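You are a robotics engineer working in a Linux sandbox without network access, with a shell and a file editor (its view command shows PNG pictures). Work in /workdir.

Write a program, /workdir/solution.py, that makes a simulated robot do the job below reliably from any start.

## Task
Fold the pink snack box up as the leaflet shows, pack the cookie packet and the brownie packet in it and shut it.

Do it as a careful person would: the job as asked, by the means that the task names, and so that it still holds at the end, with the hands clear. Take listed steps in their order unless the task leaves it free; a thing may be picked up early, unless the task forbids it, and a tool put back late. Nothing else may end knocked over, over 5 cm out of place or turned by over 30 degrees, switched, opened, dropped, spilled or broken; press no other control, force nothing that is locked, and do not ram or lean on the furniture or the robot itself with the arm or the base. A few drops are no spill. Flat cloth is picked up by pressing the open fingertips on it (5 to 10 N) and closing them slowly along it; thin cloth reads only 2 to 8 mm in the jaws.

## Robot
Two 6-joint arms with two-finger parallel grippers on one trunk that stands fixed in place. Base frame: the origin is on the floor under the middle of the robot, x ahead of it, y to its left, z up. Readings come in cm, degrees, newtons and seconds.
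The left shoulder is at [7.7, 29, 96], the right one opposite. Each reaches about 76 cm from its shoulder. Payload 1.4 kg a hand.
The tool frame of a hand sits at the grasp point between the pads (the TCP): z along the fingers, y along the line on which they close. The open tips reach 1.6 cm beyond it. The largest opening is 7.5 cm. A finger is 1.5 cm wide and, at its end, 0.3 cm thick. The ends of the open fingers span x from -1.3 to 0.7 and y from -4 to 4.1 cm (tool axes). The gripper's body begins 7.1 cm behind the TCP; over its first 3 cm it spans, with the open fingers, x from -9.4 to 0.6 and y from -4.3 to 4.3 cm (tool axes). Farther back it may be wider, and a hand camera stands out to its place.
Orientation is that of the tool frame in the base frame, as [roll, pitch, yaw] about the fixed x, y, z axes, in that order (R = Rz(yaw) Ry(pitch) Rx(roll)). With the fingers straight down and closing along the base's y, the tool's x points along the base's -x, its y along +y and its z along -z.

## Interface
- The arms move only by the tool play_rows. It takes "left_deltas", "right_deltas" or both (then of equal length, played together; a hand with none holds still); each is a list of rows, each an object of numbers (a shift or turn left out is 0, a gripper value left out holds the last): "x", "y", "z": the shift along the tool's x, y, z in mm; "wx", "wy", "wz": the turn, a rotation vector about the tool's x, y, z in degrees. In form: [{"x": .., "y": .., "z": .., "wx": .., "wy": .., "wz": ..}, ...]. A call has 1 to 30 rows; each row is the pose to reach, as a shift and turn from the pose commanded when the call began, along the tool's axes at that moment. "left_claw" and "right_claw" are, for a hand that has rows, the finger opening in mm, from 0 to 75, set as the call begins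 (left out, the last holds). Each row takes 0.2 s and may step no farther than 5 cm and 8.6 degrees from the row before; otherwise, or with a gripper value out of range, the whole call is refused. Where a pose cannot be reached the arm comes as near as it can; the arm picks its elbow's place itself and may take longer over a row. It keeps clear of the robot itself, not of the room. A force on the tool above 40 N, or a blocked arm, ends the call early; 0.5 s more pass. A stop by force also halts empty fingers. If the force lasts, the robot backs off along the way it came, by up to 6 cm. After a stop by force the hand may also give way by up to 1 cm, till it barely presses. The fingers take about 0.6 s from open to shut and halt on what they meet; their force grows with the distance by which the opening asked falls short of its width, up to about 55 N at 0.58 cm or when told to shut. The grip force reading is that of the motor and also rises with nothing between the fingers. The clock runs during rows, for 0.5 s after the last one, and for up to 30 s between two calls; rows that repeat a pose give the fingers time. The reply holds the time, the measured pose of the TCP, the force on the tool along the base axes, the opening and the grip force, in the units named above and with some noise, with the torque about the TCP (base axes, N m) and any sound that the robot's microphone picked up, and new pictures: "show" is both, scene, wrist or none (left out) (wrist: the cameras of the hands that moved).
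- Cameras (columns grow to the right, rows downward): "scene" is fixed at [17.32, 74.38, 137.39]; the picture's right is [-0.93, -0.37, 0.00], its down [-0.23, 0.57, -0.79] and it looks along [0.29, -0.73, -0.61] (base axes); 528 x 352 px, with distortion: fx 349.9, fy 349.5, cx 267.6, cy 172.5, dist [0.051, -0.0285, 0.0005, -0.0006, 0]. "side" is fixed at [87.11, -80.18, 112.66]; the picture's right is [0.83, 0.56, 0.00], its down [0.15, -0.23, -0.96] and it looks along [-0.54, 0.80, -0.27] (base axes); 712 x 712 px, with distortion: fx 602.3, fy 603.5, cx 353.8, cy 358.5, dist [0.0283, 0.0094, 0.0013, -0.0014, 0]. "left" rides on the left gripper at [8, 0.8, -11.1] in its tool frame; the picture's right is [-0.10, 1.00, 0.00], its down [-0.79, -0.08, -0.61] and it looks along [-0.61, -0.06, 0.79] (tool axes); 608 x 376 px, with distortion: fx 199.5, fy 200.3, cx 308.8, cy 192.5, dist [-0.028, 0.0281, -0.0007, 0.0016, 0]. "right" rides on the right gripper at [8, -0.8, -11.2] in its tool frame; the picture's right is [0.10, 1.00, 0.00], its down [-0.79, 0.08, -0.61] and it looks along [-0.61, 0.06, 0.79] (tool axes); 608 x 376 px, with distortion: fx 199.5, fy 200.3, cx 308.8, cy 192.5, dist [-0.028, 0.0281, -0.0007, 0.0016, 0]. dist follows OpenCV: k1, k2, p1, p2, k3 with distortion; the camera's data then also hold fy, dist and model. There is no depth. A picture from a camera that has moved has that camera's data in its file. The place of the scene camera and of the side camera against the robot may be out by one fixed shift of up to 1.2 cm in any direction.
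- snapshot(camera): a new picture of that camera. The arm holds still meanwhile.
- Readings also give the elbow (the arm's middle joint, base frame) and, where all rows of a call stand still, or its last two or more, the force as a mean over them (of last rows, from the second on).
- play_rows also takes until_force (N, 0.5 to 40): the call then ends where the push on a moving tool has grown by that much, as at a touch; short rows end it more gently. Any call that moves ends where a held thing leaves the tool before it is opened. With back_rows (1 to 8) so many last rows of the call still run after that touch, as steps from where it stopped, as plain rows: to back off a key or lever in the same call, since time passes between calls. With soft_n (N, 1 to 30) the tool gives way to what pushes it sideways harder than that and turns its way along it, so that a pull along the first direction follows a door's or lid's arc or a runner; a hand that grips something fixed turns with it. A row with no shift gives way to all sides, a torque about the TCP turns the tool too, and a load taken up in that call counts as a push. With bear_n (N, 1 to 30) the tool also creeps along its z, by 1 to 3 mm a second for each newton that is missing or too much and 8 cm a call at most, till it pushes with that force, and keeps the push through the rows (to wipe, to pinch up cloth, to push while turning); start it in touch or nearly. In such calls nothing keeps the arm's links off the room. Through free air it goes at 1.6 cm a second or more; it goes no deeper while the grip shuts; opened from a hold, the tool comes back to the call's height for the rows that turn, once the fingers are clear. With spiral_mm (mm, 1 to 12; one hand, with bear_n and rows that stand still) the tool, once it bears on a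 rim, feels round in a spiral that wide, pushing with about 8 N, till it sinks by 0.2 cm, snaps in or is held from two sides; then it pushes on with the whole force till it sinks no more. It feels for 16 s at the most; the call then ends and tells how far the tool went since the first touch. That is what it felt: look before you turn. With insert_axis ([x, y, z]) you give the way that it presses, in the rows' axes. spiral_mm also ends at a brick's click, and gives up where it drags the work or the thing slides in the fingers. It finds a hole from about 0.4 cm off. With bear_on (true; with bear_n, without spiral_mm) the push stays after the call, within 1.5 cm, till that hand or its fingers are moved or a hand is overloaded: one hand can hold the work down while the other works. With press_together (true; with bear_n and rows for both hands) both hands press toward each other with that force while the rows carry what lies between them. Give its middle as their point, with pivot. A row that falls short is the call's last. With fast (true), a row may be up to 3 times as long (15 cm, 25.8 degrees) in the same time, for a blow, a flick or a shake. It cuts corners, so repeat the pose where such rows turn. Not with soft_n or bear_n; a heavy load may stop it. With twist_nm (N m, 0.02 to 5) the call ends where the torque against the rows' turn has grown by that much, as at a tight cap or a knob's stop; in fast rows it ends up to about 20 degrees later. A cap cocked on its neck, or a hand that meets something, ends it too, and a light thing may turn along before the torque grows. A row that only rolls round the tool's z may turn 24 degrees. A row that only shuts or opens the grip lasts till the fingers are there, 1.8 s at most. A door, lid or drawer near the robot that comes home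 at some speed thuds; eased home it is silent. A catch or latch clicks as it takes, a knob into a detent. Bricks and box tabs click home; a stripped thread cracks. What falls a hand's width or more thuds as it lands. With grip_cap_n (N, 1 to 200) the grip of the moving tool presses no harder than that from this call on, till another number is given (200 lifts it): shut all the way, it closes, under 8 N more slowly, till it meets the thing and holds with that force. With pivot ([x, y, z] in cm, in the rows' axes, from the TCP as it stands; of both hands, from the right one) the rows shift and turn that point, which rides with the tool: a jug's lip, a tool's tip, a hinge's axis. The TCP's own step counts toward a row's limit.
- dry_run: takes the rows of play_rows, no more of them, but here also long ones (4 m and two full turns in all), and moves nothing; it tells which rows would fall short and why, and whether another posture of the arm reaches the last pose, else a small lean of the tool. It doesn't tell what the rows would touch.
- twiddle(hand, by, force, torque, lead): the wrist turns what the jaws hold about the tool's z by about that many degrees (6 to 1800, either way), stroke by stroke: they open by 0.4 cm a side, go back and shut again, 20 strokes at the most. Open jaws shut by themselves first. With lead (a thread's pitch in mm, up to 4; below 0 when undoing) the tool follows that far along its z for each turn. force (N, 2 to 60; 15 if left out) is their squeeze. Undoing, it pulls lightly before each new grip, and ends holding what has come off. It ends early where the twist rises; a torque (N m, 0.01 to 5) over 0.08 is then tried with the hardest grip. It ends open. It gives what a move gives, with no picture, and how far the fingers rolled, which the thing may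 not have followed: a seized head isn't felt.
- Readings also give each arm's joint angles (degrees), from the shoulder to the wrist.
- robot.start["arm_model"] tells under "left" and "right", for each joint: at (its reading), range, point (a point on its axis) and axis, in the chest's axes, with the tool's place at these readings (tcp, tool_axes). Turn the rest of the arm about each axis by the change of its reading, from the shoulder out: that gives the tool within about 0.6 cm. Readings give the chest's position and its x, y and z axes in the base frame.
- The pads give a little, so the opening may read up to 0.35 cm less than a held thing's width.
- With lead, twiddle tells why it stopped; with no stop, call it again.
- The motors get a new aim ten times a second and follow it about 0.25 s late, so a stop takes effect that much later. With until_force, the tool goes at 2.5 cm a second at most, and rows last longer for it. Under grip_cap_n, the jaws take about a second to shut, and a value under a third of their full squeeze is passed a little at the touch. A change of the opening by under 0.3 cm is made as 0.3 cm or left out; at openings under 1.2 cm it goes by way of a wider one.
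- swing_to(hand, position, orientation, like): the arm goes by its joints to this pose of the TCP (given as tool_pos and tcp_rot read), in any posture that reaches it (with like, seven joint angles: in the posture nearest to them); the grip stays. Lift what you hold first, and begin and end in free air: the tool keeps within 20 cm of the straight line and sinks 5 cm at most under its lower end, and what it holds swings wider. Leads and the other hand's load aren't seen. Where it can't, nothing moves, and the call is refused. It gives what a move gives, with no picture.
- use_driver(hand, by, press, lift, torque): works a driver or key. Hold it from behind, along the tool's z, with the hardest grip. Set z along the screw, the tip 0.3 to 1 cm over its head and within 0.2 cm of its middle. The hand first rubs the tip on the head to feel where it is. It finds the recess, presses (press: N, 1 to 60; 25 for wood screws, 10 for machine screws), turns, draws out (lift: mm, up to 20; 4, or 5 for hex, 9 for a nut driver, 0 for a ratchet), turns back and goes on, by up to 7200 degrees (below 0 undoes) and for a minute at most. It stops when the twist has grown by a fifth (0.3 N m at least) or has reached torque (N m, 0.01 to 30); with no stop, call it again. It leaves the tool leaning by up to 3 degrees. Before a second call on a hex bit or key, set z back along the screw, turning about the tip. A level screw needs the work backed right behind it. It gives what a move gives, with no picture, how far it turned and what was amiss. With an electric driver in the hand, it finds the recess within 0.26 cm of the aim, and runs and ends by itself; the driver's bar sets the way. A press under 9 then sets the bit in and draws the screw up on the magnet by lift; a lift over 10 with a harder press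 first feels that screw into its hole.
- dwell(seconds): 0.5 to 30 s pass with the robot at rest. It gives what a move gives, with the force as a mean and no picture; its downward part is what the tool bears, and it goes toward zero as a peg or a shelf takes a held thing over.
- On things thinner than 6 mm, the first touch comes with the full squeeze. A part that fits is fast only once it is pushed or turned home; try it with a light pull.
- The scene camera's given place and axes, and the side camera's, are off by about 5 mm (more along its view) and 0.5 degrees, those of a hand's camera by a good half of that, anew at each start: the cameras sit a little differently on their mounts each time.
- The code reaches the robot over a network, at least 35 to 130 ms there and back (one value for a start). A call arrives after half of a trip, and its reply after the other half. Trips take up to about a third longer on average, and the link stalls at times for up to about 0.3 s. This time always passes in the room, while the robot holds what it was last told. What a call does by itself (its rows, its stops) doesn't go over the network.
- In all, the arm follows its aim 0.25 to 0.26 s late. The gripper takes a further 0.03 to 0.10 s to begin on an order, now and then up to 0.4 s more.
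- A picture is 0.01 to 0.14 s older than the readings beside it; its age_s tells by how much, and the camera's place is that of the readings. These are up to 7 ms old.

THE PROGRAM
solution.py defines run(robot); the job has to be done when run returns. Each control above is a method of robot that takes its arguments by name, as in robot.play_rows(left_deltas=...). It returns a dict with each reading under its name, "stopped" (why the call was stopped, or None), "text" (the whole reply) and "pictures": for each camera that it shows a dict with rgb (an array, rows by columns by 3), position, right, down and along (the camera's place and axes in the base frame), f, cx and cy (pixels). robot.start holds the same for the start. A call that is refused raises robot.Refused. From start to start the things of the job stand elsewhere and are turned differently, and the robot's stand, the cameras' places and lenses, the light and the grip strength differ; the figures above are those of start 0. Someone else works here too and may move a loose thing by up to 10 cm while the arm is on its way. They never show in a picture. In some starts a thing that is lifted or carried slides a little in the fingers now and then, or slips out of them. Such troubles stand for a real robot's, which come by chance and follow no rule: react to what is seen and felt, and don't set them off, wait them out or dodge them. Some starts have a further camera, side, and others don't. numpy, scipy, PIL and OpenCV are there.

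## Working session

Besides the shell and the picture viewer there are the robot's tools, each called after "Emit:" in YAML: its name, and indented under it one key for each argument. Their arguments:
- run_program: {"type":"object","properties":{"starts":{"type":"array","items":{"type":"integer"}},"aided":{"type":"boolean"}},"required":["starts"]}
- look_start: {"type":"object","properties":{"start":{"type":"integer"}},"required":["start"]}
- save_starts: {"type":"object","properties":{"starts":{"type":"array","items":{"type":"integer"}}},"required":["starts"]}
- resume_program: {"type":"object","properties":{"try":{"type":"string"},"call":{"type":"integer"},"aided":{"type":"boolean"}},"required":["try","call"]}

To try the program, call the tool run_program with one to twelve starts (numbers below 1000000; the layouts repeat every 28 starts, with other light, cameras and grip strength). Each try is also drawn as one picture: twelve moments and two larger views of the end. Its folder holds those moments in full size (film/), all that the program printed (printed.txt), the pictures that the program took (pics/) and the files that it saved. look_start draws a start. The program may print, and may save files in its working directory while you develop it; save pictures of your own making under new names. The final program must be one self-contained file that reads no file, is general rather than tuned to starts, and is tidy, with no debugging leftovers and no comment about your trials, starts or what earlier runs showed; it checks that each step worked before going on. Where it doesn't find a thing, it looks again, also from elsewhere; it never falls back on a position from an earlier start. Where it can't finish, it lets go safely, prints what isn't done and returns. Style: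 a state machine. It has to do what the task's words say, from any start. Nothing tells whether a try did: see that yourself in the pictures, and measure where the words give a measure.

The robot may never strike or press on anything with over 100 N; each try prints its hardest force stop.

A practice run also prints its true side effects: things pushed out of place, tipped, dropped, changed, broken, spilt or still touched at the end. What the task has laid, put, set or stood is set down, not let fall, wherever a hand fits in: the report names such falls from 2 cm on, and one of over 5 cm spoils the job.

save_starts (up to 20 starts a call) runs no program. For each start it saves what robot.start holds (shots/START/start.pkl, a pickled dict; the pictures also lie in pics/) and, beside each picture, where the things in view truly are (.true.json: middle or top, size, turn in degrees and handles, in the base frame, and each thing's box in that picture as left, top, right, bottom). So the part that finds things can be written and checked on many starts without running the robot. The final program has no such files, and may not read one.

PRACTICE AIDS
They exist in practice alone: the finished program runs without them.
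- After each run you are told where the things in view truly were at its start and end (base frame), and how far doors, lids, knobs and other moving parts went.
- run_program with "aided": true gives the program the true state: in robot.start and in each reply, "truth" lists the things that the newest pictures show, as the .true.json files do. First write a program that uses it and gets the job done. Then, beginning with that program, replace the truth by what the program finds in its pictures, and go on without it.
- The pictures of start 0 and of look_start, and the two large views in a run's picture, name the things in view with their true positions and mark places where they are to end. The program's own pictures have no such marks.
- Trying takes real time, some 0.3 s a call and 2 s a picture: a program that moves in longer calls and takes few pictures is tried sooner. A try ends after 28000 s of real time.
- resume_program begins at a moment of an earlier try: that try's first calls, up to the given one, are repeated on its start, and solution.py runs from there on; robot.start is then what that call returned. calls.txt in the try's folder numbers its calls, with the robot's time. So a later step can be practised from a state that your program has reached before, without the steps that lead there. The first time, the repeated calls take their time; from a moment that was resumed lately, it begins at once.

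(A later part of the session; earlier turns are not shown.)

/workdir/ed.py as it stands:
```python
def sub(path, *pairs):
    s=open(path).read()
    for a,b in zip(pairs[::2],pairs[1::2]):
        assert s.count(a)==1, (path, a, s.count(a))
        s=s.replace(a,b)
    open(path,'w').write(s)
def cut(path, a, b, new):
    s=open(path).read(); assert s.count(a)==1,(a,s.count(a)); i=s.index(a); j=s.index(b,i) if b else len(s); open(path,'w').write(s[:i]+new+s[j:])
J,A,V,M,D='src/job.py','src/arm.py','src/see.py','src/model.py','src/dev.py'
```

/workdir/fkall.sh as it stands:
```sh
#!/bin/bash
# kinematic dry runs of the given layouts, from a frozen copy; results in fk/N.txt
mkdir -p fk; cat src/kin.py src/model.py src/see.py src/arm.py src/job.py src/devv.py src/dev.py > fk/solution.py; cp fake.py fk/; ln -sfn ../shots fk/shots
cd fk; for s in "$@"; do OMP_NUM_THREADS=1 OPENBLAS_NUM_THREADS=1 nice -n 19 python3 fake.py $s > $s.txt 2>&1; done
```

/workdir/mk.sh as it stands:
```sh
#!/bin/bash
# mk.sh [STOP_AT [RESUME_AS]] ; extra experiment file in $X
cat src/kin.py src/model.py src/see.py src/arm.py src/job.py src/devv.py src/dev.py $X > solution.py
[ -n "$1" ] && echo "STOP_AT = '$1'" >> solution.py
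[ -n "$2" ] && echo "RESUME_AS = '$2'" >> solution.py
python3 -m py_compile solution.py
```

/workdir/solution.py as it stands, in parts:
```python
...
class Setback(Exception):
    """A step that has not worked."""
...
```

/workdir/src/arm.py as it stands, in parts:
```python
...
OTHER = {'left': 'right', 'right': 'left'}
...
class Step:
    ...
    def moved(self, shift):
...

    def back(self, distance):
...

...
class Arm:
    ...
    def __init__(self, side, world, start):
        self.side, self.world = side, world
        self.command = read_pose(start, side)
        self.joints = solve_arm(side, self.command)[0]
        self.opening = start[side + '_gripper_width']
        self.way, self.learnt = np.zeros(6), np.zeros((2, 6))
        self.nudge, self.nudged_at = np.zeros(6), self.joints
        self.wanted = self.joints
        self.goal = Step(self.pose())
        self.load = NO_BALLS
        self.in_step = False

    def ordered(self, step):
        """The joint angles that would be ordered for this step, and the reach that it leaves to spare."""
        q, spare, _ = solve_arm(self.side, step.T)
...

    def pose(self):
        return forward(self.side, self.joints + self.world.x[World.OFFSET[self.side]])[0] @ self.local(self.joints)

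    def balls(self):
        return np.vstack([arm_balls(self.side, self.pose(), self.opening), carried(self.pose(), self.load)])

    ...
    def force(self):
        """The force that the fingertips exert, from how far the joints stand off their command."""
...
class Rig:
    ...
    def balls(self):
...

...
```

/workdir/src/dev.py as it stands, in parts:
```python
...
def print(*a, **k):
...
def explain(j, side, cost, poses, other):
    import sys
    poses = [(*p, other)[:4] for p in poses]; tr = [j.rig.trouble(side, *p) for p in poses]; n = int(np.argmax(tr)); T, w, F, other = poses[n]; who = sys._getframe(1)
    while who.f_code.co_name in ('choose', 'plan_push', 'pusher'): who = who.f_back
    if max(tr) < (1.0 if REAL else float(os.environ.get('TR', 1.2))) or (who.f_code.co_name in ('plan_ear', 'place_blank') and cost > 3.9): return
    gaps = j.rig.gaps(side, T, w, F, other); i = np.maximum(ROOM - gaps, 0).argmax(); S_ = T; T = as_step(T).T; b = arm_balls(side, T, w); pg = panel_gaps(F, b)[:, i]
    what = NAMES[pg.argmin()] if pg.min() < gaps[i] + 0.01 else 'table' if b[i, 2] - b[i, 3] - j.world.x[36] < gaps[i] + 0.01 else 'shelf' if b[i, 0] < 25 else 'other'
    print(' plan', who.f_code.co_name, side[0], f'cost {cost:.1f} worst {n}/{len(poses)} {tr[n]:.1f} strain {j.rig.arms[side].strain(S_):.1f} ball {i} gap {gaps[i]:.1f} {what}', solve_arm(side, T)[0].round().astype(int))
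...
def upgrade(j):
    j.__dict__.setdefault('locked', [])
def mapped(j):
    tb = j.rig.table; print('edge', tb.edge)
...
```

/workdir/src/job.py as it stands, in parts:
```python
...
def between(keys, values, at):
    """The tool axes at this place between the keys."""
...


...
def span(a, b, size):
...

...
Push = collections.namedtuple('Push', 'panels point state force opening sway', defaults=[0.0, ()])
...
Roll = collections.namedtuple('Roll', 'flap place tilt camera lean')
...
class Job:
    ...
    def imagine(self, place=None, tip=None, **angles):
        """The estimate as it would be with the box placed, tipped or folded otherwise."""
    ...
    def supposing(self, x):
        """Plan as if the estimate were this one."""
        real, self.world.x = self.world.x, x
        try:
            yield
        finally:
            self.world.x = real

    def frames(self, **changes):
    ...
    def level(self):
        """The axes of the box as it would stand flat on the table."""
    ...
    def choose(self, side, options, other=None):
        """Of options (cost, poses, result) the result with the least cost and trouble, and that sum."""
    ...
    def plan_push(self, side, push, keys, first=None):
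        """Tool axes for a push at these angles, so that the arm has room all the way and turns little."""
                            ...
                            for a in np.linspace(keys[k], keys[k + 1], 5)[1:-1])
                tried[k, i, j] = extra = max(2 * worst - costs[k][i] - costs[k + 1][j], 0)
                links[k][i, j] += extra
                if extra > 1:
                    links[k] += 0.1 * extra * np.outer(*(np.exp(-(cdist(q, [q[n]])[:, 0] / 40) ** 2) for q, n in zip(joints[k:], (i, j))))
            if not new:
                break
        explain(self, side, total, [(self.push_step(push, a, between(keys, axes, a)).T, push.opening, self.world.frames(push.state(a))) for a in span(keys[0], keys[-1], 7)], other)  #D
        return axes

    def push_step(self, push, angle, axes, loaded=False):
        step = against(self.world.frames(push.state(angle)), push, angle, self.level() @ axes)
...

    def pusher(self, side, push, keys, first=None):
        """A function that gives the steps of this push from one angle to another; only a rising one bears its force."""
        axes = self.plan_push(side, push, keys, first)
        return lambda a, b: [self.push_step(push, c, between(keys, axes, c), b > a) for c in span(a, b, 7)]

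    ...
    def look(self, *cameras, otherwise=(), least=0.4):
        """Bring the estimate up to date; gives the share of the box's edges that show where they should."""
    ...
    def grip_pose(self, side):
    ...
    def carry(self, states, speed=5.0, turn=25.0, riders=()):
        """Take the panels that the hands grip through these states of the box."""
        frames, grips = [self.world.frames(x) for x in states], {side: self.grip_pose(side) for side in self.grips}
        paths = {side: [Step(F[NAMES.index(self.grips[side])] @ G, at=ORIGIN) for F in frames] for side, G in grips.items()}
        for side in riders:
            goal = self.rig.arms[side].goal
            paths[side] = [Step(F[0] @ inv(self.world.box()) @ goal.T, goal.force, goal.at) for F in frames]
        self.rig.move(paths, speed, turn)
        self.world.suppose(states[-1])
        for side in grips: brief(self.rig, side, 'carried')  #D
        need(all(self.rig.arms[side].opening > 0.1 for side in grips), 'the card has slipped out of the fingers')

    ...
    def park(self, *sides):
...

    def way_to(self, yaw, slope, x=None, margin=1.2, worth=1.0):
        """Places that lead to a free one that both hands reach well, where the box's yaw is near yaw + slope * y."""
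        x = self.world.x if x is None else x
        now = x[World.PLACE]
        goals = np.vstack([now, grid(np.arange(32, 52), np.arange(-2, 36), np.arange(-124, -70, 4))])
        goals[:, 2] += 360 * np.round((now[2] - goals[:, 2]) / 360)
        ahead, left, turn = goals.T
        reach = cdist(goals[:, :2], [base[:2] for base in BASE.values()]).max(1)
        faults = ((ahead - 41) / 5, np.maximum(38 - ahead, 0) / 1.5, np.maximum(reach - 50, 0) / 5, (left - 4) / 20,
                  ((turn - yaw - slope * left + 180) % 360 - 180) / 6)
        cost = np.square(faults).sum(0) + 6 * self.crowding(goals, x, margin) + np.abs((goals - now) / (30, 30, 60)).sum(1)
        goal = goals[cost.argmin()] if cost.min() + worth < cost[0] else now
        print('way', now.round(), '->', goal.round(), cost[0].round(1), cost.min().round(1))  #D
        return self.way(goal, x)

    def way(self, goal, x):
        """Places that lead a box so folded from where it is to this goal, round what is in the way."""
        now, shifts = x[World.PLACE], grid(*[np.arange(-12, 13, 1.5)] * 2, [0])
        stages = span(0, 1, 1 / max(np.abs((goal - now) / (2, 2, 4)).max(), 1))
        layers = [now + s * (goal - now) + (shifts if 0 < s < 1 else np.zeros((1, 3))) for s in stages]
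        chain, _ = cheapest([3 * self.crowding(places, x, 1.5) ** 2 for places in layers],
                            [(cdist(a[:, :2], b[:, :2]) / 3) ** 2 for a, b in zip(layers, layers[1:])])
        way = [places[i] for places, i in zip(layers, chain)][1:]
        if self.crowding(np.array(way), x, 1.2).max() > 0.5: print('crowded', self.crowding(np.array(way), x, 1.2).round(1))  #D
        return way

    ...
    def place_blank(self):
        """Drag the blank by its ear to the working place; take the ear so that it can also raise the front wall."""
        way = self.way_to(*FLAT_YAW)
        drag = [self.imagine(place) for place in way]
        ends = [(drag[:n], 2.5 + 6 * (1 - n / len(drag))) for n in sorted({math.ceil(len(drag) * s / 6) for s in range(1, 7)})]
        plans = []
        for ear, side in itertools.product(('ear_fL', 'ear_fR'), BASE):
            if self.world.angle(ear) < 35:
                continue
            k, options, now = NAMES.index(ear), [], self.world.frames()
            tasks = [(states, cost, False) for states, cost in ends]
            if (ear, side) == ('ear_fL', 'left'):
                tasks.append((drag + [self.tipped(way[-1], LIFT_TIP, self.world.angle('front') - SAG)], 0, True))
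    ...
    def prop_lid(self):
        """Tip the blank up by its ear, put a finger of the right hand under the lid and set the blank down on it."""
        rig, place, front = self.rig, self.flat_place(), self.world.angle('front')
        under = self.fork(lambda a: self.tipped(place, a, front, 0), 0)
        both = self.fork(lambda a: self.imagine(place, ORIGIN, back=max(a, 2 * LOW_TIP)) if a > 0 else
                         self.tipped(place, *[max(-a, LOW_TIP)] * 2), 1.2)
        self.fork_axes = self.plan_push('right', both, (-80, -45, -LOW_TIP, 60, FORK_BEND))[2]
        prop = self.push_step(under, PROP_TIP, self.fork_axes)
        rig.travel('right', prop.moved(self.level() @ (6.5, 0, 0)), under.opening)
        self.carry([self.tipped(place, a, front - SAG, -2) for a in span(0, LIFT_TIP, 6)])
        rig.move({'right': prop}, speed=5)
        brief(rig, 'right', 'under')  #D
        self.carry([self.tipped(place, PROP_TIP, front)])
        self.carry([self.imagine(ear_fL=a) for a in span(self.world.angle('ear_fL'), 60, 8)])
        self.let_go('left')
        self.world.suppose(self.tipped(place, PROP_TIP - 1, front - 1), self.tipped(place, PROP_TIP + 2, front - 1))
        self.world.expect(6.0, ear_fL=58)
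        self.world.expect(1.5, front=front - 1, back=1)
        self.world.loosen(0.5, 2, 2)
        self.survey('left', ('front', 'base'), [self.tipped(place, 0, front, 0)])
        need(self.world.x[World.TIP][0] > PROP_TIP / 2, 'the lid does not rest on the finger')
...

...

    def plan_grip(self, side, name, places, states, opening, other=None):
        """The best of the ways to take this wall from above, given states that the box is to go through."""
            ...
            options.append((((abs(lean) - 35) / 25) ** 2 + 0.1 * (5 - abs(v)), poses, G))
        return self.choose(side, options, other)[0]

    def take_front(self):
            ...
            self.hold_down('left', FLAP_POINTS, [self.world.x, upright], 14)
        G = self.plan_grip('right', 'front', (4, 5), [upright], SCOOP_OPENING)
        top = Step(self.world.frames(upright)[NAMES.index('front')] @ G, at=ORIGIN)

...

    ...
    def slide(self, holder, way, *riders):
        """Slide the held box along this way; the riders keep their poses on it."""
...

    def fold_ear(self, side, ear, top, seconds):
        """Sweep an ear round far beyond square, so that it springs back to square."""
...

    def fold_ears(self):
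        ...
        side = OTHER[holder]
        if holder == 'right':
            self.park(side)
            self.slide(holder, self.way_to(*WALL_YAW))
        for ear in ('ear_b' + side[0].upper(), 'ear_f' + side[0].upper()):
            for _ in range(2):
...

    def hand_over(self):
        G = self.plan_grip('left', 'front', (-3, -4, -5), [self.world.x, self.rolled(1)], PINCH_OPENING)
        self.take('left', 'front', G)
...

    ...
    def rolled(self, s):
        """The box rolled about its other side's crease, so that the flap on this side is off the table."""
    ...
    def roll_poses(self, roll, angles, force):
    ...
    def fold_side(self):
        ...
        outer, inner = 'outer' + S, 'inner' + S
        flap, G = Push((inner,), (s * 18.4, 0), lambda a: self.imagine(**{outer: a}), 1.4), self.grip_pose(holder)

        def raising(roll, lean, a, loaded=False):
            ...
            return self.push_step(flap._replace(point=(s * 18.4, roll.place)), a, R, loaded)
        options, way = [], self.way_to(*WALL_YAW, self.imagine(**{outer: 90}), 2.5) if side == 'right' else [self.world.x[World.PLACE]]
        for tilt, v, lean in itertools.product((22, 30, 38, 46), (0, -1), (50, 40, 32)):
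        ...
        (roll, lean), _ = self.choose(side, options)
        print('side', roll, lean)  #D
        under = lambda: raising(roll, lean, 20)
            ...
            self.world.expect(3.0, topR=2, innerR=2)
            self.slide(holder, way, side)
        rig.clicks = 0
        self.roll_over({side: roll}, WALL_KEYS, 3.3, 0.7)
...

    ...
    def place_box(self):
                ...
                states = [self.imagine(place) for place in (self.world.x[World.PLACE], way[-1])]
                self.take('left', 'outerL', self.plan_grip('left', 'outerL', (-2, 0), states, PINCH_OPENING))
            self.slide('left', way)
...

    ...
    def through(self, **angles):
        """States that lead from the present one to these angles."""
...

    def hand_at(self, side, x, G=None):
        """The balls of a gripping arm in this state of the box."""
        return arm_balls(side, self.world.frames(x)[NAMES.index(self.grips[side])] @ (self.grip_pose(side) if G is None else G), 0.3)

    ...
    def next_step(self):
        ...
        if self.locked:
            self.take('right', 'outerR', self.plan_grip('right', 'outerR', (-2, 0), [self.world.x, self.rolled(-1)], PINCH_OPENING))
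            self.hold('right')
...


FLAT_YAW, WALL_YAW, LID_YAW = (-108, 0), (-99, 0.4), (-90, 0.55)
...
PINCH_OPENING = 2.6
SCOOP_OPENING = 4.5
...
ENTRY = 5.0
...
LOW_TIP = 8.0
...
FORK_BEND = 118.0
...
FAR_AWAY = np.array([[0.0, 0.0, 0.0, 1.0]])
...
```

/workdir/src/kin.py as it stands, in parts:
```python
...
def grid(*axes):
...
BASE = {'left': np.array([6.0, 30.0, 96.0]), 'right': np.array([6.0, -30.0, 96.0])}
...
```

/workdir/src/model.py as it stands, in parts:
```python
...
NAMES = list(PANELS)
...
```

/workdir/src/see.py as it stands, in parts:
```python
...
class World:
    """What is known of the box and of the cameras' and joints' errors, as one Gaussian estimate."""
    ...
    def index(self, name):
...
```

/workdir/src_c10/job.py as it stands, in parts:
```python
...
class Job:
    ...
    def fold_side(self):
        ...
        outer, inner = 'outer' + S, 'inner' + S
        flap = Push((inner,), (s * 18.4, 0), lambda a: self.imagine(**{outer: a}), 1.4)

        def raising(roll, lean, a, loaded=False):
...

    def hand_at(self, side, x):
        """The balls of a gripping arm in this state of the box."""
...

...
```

```bash
cd /workdir && pkill -f fake.py; python3 - <<'EOF'
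from ed import *
sub(A, """        self.in_step = False

    def ordered""", """        self.in_step = False
        self.supposed = None

    def ordered""",
"""    def pose(self):
        return forward""", """    def pose(self):
        if self.supposed is not None:
            return self.supposed
        return forward""")
sub(J, """        \"\"\"Plan as if the estimate were this one.\"\"\"
        real, self.world.x = self.world.x, x
        try:
            yield
        finally:
            self.world.x = real
""", """        \"\"\"Plan as if the box, with the hands that grip it, were in this state.\"\"\"
        real = self.world.x, {arm: arm.supposed for arm in self.rig.arms.values()}
        for side, name in self.grips.items():
            self.rig.arms[side].supposed = self.world.frames(x)[NAMES.index(name)] @ self.grip_pose(side)
        self.world.x = x
        try:
            yield
        finally:
            self.world.x = real[0]
            for arm, T in real[1].items():
                arm.supposed = T
""",
"""so that the arm has room all the way and turns little.\"\"\"""", """so that the arm has room all the way and turns little; and the trouble.\"\"\"""",
"""        return axes

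    def push_step""", """        poses = [(self.push_step(push, a, between(keys, axes, a)), self.world.frames(push.state(a))) for a in span(keys[0], keys[-1], 7)]
        return axes, max(itertools.starmap(trouble, poses + [(poses[0][0].back(ENTRY), poses[0][1])] * (not push.opening)))

    def push_step""",
"""    def pusher(self, side, push, keys, first=None):
        \"\"\"A function that gives the steps of this push from one angle to another; only a rising one bears its force.\"\"\"
        axes = self.plan_push(side, push, keys, first)
""", """    def pusher(self, side, push, keys, first=None):
        \"\"\"A function that gives the steps of this push from one angle to another; only a rising one bears its force.\"\"\"
        axes = self.make_room(side, lambda: self.plan_push(side, push, keys, first))
""",
"(-80, -45, -LOW_TIP, 60, FORK_BEND))[2]", "(-80, -45, -LOW_TIP, 60, FORK_BEND))[0][2]")
cut(J, "    def way_to(self", "    def way(self", '''    def places(self, yaw, slope, x, margin):
        """The box's place and others, how crowded each is and how ill it suits the hands: best at yaw + slope * y."""
        now = x[World.PLACE]
        goals = np.vstack([now, grid(np.arange(32, 55), np.arange(-2, 36), np.arange(-124, -70, 4))])
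        goals[:, 2] += 360 * np.round((now[2] - goals[:, 2]) / 360)
        ahead, left, turn = goals.T
        reach = cdist(goals[:, :2], [base[:2] for base in BASE.values()]).max(1)
        faults = ((ahead - 41) / 5, np.maximum(38 - ahead, 0) / 1.5, np.maximum(reach - 50, 0) / 5, (left - 4) / 20,
                  ((turn - yaw - slope * left + 180) % 360 - 180) / 6)
        return goals, self.crowding(goals, x, margin), np.square(faults).sum(0) + np.abs((goals - now) / (30, 30, 60)).sum(1)

    def way_to(self, yaw, slope, x=None, margin=1.2, worth=1.0):
        """The way to a free place that both hands reach well, if going there is worth while."""
        x = self.world.x if x is None else x
        goals, crowding, cost = self.places(yaw, slope, x, margin)
        cost += 6 * crowding
        cost[0] -= worth
        print('way', goals[0].round(), '->', goals[cost.argmin()].round(), cost[0].round(1), cost.min().round(1))  #D
        return self.way(goals[cost.argmin()], x)

''')
sub(J, """    def fold_ear(self, side, ear, top, seconds):""", """    def make_room(self, side, plan, enough=1.3):
        \"\"\"Give this hand's plan. Where it has trouble, the other hand first slides the box to a better place.\"\"\"
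        holder, (result, trouble) = OTHER[side], plan()
        if trouble < enough or self.grips.get(holder) not in ('front', 'outerL', 'outerR'):
            return result
        goals, crowding, cost = self.places(*WALL_YAW, self.world.x, 1.2)
        cost, tried, i = cost / 3 + 4 * crowding, [(trouble - 0.3, 0, result)], 0
        while min(tried)[0] > enough and len(tried) < 9:
            cost += min(trouble, 5) * np.exp(-np.square((goals - goals[i]) / (5, 7, 11)).sum(1))
            i = cost.argmin()
            with self.supposing(self.imagine(goals[i])):
                result, trouble = plan()
                trouble = max(trouble, self.rig.trouble(holder, self.rig.arms[holder].pose(), 0.3, self.world.frames(), FAR_AWAY))
            tried.append((trouble + crowding[i] + 1e-3 * len(tried), i, result))
        print('room', *[f'{goals[i].round().astype(int)} {t:.1f}' for t, i, _ in tried])  #D
        _, i, result = min(tried)
        if i:
            self.park(side)
            self.slide(holder, self.way(goals[i], self.world.x))
        return result

    def fold_ear(self, side, ear, top, seconds):""",
"""        if holder == 'right':
            self.park(side)
            self.slide(holder, self.way_to(*WALL_YAW))
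""", "",
"""        \"\"\"The best of the ways to take this wall from above, given states that the box is to go through.\"\"\"""",
"""        \"\"\"The best of the ways to take this wall from above, given states that the box is to go through; and its cost.\"\"\"""",
"        return self.choose(side, options, other)[0]\n", "        return self.choose(side, options)\n",
"def plan_grip(self, side, name, places, states, opening, other=None):", "def plan_grip(self, side, name, places, states, opening):",
"[upright], SCOOP_OPENING)", "[upright], SCOOP_OPENING)[0]",
"G = self.plan_grip('left', 'front', (-3, -4, -5), [self.world.x, self.rolled(1)], PINCH_OPENING)",
"G = self.make_room('left', lambda: self.plan_grip('left', 'front', (-3, -4, -5), [self.world.x, self.rolled(1)], PINCH_OPENING), 2)",
"(-2, 0), states, PINCH_OPENING))", "(-2, 0), states, PINCH_OPENING)[0])",
"[self.world.x, self.rolled(-1)], PINCH_OPENING))", "[self.world.x, self.rolled(-1)], PINCH_OPENING)[0])")
cut(J, "        options, way = [], self.way_to(*WALL_YAW", "        print('side', roll, lean)", '''
        def plan():
            options = []
            for tilt, v, lean in itertools.product((22, 30, 38, 46), (0, -1), (50, 40, 32)):
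                roll = Roll(inner, v, tilt, -1, 22)
                with self.supposing(self.imagine(goal)):
                    poses = [(*p, rig.arms[holder].balls()) for p in self.roll_poses(roll, (0, 50, 110, 175), 3.5)]
                poses += [(raising(roll, lean, a).T, 0, self.frames(**{outer: a})) for a in (20, 55)]
                poses.append((raising(roll, lean, 20).moved(self.level() @ (s * 2.5, 0, 0)), 0, self.world.frames()))
                options.append((tilt / 100 - 0.1 * v + (50 - lean) / 40, poses, (roll, lean)))
            return self.choose(side, options)
        goal = self.way_to(*WALL_YAW, self.imagine(**{outer: 90}), 2.5)[-1] if side == 'right' else None
        roll, lean = self.make_room(side, plan, 2)
''')
sub(J, """        flap, G = Push((inner,), (s * 18.4, 0), lambda a: self.imagine(**{outer: a}), 1.4), self.grip_pose(holder)
""", """        flap = Push((inner,), (s * 18.4, 0), lambda a: self.imagine(**{outer: a}), 1.4)
""", "            self.slide(holder, way, side)\n", "            self.slide(holder, self.way(goal, self.world.x), side)\n",
"    def hand_at(self, side, x, G=None):", "    def hand_at(self, side, x):", "(self.grip_pose(side) if G is None else G)", "self.grip_pose(side)")
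sub(D, "    j.__dict__.setdefault('locked', [])", "    j.__dict__.setdefault('locked', [])\n    for a in j.rig.arms.values(): a.supposed = None",
"in ('choose', 'plan_push', 'pusher')", "in ('choose', 'plan_push', 'pusher', '<lambda>', 'make_room', 'plan')",
"    if max(tr) < (1.0", "    if any(a.supposed is not None for a in j.rig.arms.values()) or max(tr) < (1.0")
EOF
./mk.sh; (./fkall.sh 16 > /dev/null 2>&1 &) ; sleep 1; cd fk; timeout 400 env OMP_NUM_THREADS=1 OPENBLAS_NUM_THREADS=1 python3 fake.py 10 > 10.txt 2>&1; cd ..; sleep 10; for s in 16 10; do echo "--- $s"; grep -v "^==" fk/$s.txt | cut -c1-220 | sed -n '2,/click/p' | tail -22; tail -2 fk/$s.txt; done
```

```text
--- 16
  File "/workdir/fk/fake.py", line 74, in <module>
    f=Fake(int(sys.argv[1])%28); S.run(f); print("time",round(f.t),"calls",f.n)
                                 ~~~~~^^^
  File "/workdir/fk/solution.py", line 2584, in run
    if robot.start['time'] <= 1: job = Job(s)
                                       ~~~^^^
  File "/workdir/fk/solution.py", line 1246, in __init__
    self.rig = Rig(robot)
               ~~~^^^^^^^
  File "/workdir/fk/fake.py", line 8, in init
    def init(s,r): _init(s,r); RIG.append(s)
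                   ~~~~~^^^^^
  File "/workdir/fk/solution.py", line 958, in __init__
    self.arms = {s: Arm(s, self.world, robot.start) for s in BASE}
                    ~~~^^^^^^^^^^^^^^^^^^^^^^^^^^^^
  File "/workdir/fk/solution.py", line 865, in __init__
    self.goal = Step(self.pose())
                     ~~~~~~~~~^^
  File "/workdir/fk/solution.py", line 891, in pose
    if self.supposed is not None:
       ^^^^^^^^^^^^^
AttributeError: 'Arm' object has no attribute 'supposed'
       ^^^^^^^^^^^^^
AttributeError: 'Arm' object has no attribute 'supposed'
--- 10
  File "/workdir/fk/fake.py", line 74, in <module>
    f=Fake(int(sys.argv[1])%28); S.run(f); print("time",round(f.t),"calls",f.n)
                                 ~~~~~^^^
  File "/workdir/fk/solution.py", line 2584, in run
    if robot.start['time'] <= 1: job = Job(s)
                                       ~~~^^^
  File "/workdir/fk/solution.py", line 1246, in __init__
    self.rig = Rig(robot)
               ~~~^^^^^^^
  File "/workdir/fk/fake.py", line 8, in init
    def init(s,r): _init(s,r); RIG.append(s)
                   ~~~~~^^^^^
  File "/workdir/fk/solution.py", line 958, in __init__
    self.arms = {s: Arm(s, self.world, robot.start) for s in BASE}
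                    ~~~^^^^^^^^^^^^^^^^^^^^^^^^^^^^
  File "/workdir/fk/solution.py", line 865, in __init__
    self.goal = Step(self.pose())
                     ~~~~~~~~~^^
  File "/workdir/fk/solution.py", line 891, in pose
    if self.supposed is not None:
       ^^^^^^^^^^^^^
AttributeError: 'Arm' object has no attribute 'supposed'
       ^^^^^^^^^^^^^
AttributeError: 'Arm' object has no attribute 'supposed'
```

```bash
cd /workdir && python3 - <<'EOF'
from ed import *
sub(A, """        self.in_step = False
        self.supposed = None
""", """        self.in_step = False
""", "        self.side, self.world = side, world\n", "        self.side, self.world, self.supposed = side, world, None\n")
EOF
./mk.sh; (./fkall.sh 16 > /dev/null 2>&1 &) ; sleep 1; cd fk; timeout 400 env OMP_NUM_THREADS=1 OPENBLAS_NUM_THREADS=1 python3 fake.py 10 > 10.txt 2>&1; cd ..; sleep 10; for s in 16 10; do echo "--- $s"; grep -v "^==" fk/$s.txt | cut -c1-220 | sed -n '2,/click/p' | tail -22; tail -2 fk/$s.txt; done
```

```text
--- 16
plan_ear ('ear_fL', 'left') 0.37 [ 0.12  0.   -0.99] holder [ 5.26 -8.39  0.42] [ 0.21  0.49 -0.85]
way [  41.   30. -121.] -> [  38.   25. -108.] 20.3 9.4
 plan place_blank l cost 1.7 worst 0/7 1.5 strain 0.0 ball 71 gap 0.6 shelf [ 49  20 145   9  25  58]
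place ear_fL left [0.77 0.64 0.  ] 65 True 4 4 1.72
 plan prop_lid r cost 11.1 worst 12/30 2.9 strain 0.1 ball 20 gap -0.4 other [ 28  77  42  17 140  48]
call 52 arms gap 30.5 table 3.5 shelf 0.4 packets 2.3
call 61 arms gap 23.9 table 4.7 shelf 8.6 packets 0.5
call 62 arms gap 21.7 table 4.7 shelf 11.4 packets 0.5
call 65 arms gap 18.9 table 4.7 shelf 4.8 packets 0.5
call 66 arms gap 19.2 table 4.7 shelf 9.6 packets 0.5
 plan raise_back r cost 5.1 worst 0/16 3.7 strain 0.6 ball 20 gap -0.5 other [ 27  80  38  17 144  51]
room [  38   25 -108] 2.3 [  36   11 -104] 0.7
 plan fold_ear r cost 5.4 worst 0/29 2.3 strain 0.0 ball 11 gap -0.8 other [ 26  63  58  59 125 -30]
room [  36   11 -104] 2.0 [ 37  23 -92] 9.0 [  35    2 -104] 1.7 [ 34  -2 -96] 1.0
way [ 34.  -2. -96.] -> [ 38.  19. -92.] 13.0 4.7
 plan fold_side r cost 7.1 worst 6/7 6.4 strain 0.0 ball 71 gap -0.7 shelf [ -7  13 155 -13 120  12]
room [ 34  -2 -96] 6.8 [  37   12 -100] 0.4
side Roll(flap='innerR', place=0, tilt=22, camera=-1, lean=22) 50
181   >> click click
== 341 t604 c170 -> None 
time 604 calls 341
--- 10
 plan plan_ear l cost 1.8 worst 0/3 1.4 strain 1.4 ball 0 gap 0.4 ear_fR [-12  75  35  77  70 -89]
plan_ear ('ear_fL', 'left') 1.05 [ 0.12  0.   -0.99] holder [ 5.4  -3.29  0.73] [ 0.02  0.67 -0.74]
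way [ 43.  21. -13.] -> [  36.   23. -108.] 259.8 10.5
place ear_fL left [ 0.87 -0.5   0.  ] 85 True 24 24 0.31
 plan fold_ear l cost 7.8 worst 2/29 1.3 strain 0.0 ball 73 gap 0.9 other [12 60 61 66 64  6]
room [  36   23 -108] 2.4 [ 37  26 -88] 0.7
 plan plan_grip l cost 1.4 worst 0/3 1.3 strain 0.0 ball 16 gap -0.4 ear_fL [ 28  30 129  39  59 -59]
 plan fold_ear r cost 16.9 worst 0/29 14.5 strain 0.0 ball 71 gap -1.9 table [ 34  77  44  31 151 -89]
room [ 37  26 -88] 14.2 [ 48  20 -80] 193.2 [  38   25 -104] 1.4 [ 43  26 -92] 19.4 [ 38  26 -76] 181.7 [ 52  17 -88] 224.0 [  36   24 -104] 1.4 [ 51  11 -76] 52.9 [  36   24 -104] 1.4
way [  38.   25. -104.] -> [ 38.  17. -92.] 14.1 3.1
side Roll(flap='innerR', place=0, tilt=22, camera=-1, lean=22) 32
176   >> click click
== 336 t595 c171 -> None 
time 595 calls 336
```

```bash
cd /workdir && sed -i 's/ends = \[(drag\[:n\], 2.5 + 6/ends = [(drag[:n], 1.5 + 6/' src/job.py && ./mk.sh
mkdir -p src_c12 && cp src/*.py src_c12/ && grep -n "^STOP_AT" solution.py; tail -3 solution.py; (nohup ./fkall.sh 20 26 11 18 4 7 12 14 19 23 24 9 27 17 22 > /dev/null 2>&1 &)
```

```text
2624:STOP_AT = RESUME_AS = None
        return memo[id(d)]
    return {k: thaw(v, memo) for k, v in d.items()} if isinstance(d, dict) else d
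STOP_AT = RESUME_AS = None
```

Emit:
run_program:
  starts: [53,30,31,43,49,28,34,36,41,29,38,44]
  aided: true

```text
start 53: the program ran to its end; ended at 922 s after 380 calls; force stops 0; side effects: none; picture: runs/035_start53/film.png
truly, at the start (base frame, cm): pink snack box middle [45.2, 7.1, 76.1], turned -106.0 degrees; cookie packet middle [60.1, -20.4, 77.6], turned -130.0 degrees; pink snack box inside top [45.6, 7.0, 76.3], turned -106.0 degrees; brownie packet middle [54.5, -27.2, 77.6], turned -130.0 degrees; pink snack box left front ear middle [39.9, 20.3, 76.1], turned to -0.0 degrees (shut 90.0, open 0.0); pink snack box left inner wall middle [50.0, 23.9, 76.1], turned to 0.0 degrees (shut 90.0, open 0.0); pink snack box left wall top middle [49.2, 21.1, 76.1], turned to 0.0 degrees (shut 90.0, open 0.0); pink snack box left outer wall middle [48.3, 18.2, 76.1], turned to 0.0 degrees (shut 90.0, open 0.0); pink snack box front wall middle [36.8, 9.5, 76.1], turned to 0.0 degrees (shut 90.0, open 0.0)
truly, at the end (base frame, cm): pink snack box middle [40.8, 6.5, 76.1], turned -83.0 degrees; cookie packet middle [41.1, 3.0, 77.3], turned -80.0 degrees; pink snack box inside top [41.2, 6.6, 76.3], turned -83.0 degrees; brownie packet middle [40.5, 10.0, 77.3], turned -80.0 degrees; pink snack box right wall top middle [41.9, -1.9, 81.5], turned to 80.9 degrees (shut 90.0, open 0.0); pink snack box right outer wall middle [41.9, -2.2, 78.8], turned to 89.5 degrees (shut 90.0, open 0.0); pink snack box right inner wall middle [41.8, -1.5, 79.0], turned to 98.2 degrees (shut 90.0, open 0.0); pink snack box right lid wing middle [41.7, -0.8, 79.3], turned to 97.8 degrees (shut 90.0, open 0.0); pink snack box left wall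 top middle [39.8, 15.0, 81.5], turned to 84.2 degrees (shut 90.0, open 0.0); pink snack box right back ear middle [45.3, -1.5, 78.6], turned to 89.5 degrees (shut 90.0, open 0.0); snack board middle [57.4, -23.8, 76.3], turned -130.0 degrees; pink snack box left front ear middle [36.4, 14.6, 78.7], turned to 89.5 degrees (shut 90.0, open 0.0); pink snack box left outer wall middle [39.7, 15.3, 78.8], turned to 89.5 degrees (shut 90.0, open 0.0); pink snack box left inner wall middle [39.8, 14.6, 78.9], turned to 95.0 degrees (shut 90.0, open 0.0); pink snack box left lid wing middle [39.9, 13.7, 79.3], turned to 103.2 degrees (shut 90.0, open 0.0); pink snack box left back ear middle [43.2, 15.4, 78.6], turned to 89.5 degrees (shut 90.0, open 0.0)
truly, parts that move: pink snack box left front ear turns from 90 (shut) to 0 (open) degrees: -0 at the start, -0 to 159.5 on the way, 89.5 at the end; pink snack box left inner wall turns from 90 (shut) to 0 (open) degrees: 0 at the start, 0 to 109.8 on the way, 95 at the end; pink snack box left wall top turns from 90 (shut) to 0 (open) degrees: 0 at the start, -0.7 to 94.5 on the way, 84.2 at the end; pink snack box left outer wall turns from 90 (shut) to 0 (open) degrees: 0 at the start, -0.1 to 90.6 on the way, 89.5 at the end; pink snack box front wall turns from 90 (shut) to 0 (open) degrees: 0 at the start, -3.3 to 89.8 on the way, 89.4 at the end; pink snack box left back ear turns from 90 (shut) to 0 (open) degrees: 0 at the start, -30.4 to 161.1 on the way, 89.5 at the end; pink snack box right inner wall turns from 90 (shut) to 0 (open) degrees: 0 at the start, 0 to 110.4 on the way, 98.2 at the end; pink snack box right wall top turns from 90 (shut) to 0 (open) degrees: 0 at the start, 0 to 89.3 on the way, 80.9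 at the end

start 30: the program ran to its end; ended at 983 s after 316 calls; force stops 0; side effects: snack box right roll is still touched; snack box right dust is still touched; picture: runs/035_start30/film.png
truly, at the start (base frame, cm): pink snack box middle [44.7, 10.7, 76.1], turned -98.0 degrees; cookie packet middle [51.8, -16.6, 77.6], turned -33.0 degrees; pink snack box inside top [45.1, 10.7, 76.3], turned -98.0 degrees; brownie packet middle [59.1, -21.4, 77.6], turned -33.0 degrees; pink snack box front wall middle [36.0, 12.0, 76.1], turned to 0.0 degrees (shut 90.0, open 0.0); pink snack box left front ear middle [37.7, 23.0, 76.1], turned to -0.0 degrees (shut 90.0, open 0.0); pink snack box right front ear middle [34.6, 0.9, 76.1], turned to -0.0 degrees (shut 90.0, open 0.0); pink snack box left outer wall middle [46.3, 22.1, 76.1], turned to 0.0 degrees (shut 90.0, open 0.0); pink snack box left wall top middle [46.8, 25.1, 76.1], turned to 0.0 degrees (shut 90.0, open 0.0); pink snack box right outer wall middle [43.1, -0.7, 76.1], turned to 0.0 degrees (shut 90.0, open 0.0); pink snack box left inner wall middle [47.2, 28.0, 76.1], turned to 0.0 degrees (shut 90.0, open 0.0); pink snack box right wall top middle [42.7, -3.6, 76.1], turned to 0.0 degrees (shut 90.0, open 0.0); pink snack box back wall middle [53.5, 9.5, 76.1], turned to -0.0 degrees (shut 90.0, open 0.0); pink snack box right inner wall middle [42.3, -6.5, 76.1], turned to 0.0 degrees (shut 90.0, open 0.0); pink snack box left back ear middle [54.9, 20.6, 76.1], turned to 0.0 degrees (shut 90.0, open 0.0); pink snack box right back ear middle [51.7, -1.6, 76.1], turned to 0.0 degrees (shut 90.0, open 0.0)
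truly, at the end (base frame, cm): pink snack box middle [42.4, 9.3, 76.3], turned -83.0 degrees; cookie packet middle [51.4, -16.8, 77.6], turned -30.0 degrees; pink snack box inside top [42.7, 9.4, 76.4], turned -83.0 degrees; brownie packet middle [59.3, -21.2, 77.6], turned -34.0 degrees; pink snack box right wall top middle [43.3, 0.9, 81.6], turned to 83.6 degrees (shut 90.0, open 0.0); pink snack box right inner wall middle [43.3, 1.3, 79.0], turned to 95.5 degrees (shut 90.0, open 0.0); pink snack box right outer wall middle [43.4, 0.6, 78.9], turned to 89.5 degrees (shut 90.0, open 0.0); pink snack box right back ear middle [51.9, -0.2, 78.5], turned to -36.6 degrees (shut 90.0, open 0.0); pink snack box right front ear middle [39.9, 0.5, 78.7], turned to 89.5 degrees (shut 90.0, open 0.0); pink snack box right lid wing middle [54.5, 1.1, 86.5], turned to -0.5 degrees (shut 90.0, open 0.0); pink snack box back wall middle [49.1, 10.2, 79.0], turned to 75.8 degrees (shut 90.0, open 0.0); pink snack box lid middle [53.2, 10.7, 86.3], turned to -24.0 degrees (shut 90.0, open 0.0); pink snack box front wall middle [36.2, 8.6, 78.8], turned to 89.7 degrees (shut 90.0, open 0.0); pink snack box left back ear middle [45.3, 18.4, 79.5], turned to 88.2 degrees (shut 90.0, open 0.0); pink snack box tuck flap middle [58.2, 11.3, 92.9], turned to -0.8 degrees (shut 90.0, open 0.0); pink snack box left inner wall middle [41.0, 19.3, 82.3], turned to 70.6 degrees (shut 90.0, open 0.0)
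truly, parts that move: pink snack box front wall turns from 90 (shut) to 0 (open) degrees: 0 at the start, -3.3 to 91 on the way, 89.7 at the end; pink snack box left front ear turns from 90 (shut) to 0 (open) degrees: -0 at the start, -0 to 162.3 on the way, 89.9 at the end; pink snack box right front ear turns from 90 (shut) to 0 (open) degrees: -0 at the start, -0 to 150.8 on the way, 89.5 at the end; pink snack box left outer wall turns from 90 (shut) to 0 (open) degrees: 0 at the start, -0.2 to 90.6 on the way, 50.2 at the end; pink snack box left wall top turns from 90 (shut) to 0 (open) degrees: 0 at the start, -0.6 to 58.4 on the way, 30 at the end; pink snack box right outer wall turns from 90 (shut) to 0 (open) degrees: 0 at the start, 0 to 90.4 on the way, 89.5 at the end; pink snack box left inner wall turns from 90 (shut) to 0 (open) degrees: 0 at the start, 0 to 124.8 on the way, 70.6 at the end; pink snack box right wall top turns from 90 (shut) to 0 (open) degrees: 0 at the start, 0 to 92.4 on the way, 83.6 at the end

start 31: the program ran to its end; ended at 506 s after 170 calls; force stops 0; side effects: snack box front is still touched; picture: runs/035_start31/film.png
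truly, at the start (base frame, cm): pink snack box middle [39.9, 12.2, 76.1], turned -77.0 degrees; cookie packet middle [43.6, -22.0, 77.6], turned 174.0 degrees; pink snack box inside top [40.3, 12.3, 76.3], turned -77.0 degrees; brownie packet middle [34.8, -21.1, 77.6], turned 174.0 degrees; pink snack box front wall middle [31.3, 10.2, 76.1], turned to 0.0 degrees (shut 90.0, open 0.0); pink snack box left front ear middle [28.9, 21.2, 76.1], turned to -0.0 degrees (shut 90.0, open 0.0); pink snack box left outer wall middle [37.3, 23.4, 76.1], turned to 0.0 degrees (shut 90.0, open 0.0); pink snack box right front ear middle [33.9, -0.7, 76.1], turned to -0.0 degrees (shut 90.0, open 0.0); pink snack box left wall top middle [36.6, 26.3, 76.1], turned to 0.0 degrees (shut 90.0, open 0.0); pink snack box right outer wall middle [42.4, 1.0, 76.1], turned to 0.0 degrees (shut 90.0, open 0.0); pink snack box left inner wall middle [36.0, 29.1, 76.1], turned to 0.0 degrees (shut 90.0, open 0.0); pink snack box back wall middle [48.5, 14.1, 76.1], turned to -0.0 degrees (shut 90.0, open 0.0); pink snack box right wall top middle [43.1, -2.0, 76.1], turned to 0.0 degrees (shut 90.0, open 0.0); pink snack box left back ear middle [45.8, 25.0, 76.1], turned to 0.0 degrees (shut 90.0, open 0.0); pink snack box right inner wall middle [43.7, -4.8, 76.1], turned to 0.0 degrees (shut 90.0, open 0.0); pink snack box right back ear middle [50.8, 3.2, 76.1], turned to 0.0 degrees (shut 90.0, open 0.0)
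truly, at the end (base frame, cm): pink snack box middle [40.9, 8.4, 76.1], turned -106.0 degrees; cookie packet middle [43.6, -22.0, 77.6], turned 174.0 degrees; pink snack box inside top [41.3, 8.3, 76.3], turned -106.0 degrees; brownie packet middle [34.8, -21.1, 77.6], turned 174.0 degrees; pink snack box front wall middle [34.9, 10.1, 78.8], turned to 88.9 degrees (shut 90.0, open 0.0); pink snack box left front ear middle [39.9, 17.3, 78.7], turned to 93.9 degrees (shut 90.0, open 0.0); pink snack box right inner wall middle [36.0, -8.3, 76.2], turned to -0.0 degrees (shut 90.0, open 0.0); pink snack box left outer wall middle [44.2, 19.4, 76.2], turned to 0.1 degrees (shut 90.0, open 0.0); pink snack box left back ear middle [46.6, 15.6, 78.6], turned to 89.6 degrees (shut 90.0, open 0.0); snack board middle [39.2, -21.5, 76.3], turned 174.0 degrees; pink snack box right wall top middle [36.8, -5.5, 76.2], turned to -0.0 degrees (shut 90.0, open 0.0); pink snack box left wall top middle [45.0, 22.3, 76.2], turned to -0.5 degrees (shut 90.0, open 0.0); pink snack box right front ear middle [35.2, 1.4, 78.7], turned to 93.8 degrees (shut 90.0, open 0.0); pink snack box back wall middle [46.7, 6.7, 78.8], turned to 91.2 degrees (shut 90.0, open 0.0); pink snack box lid middle [46.4, 6.7, 87.4], turned to 1.3 degrees (shut 90.0, open 0.0); pink snack box left inner wall middle [45.8, 25.1, 76.2], turned to 0.4 degrees (shut 90.0, open 0.0)
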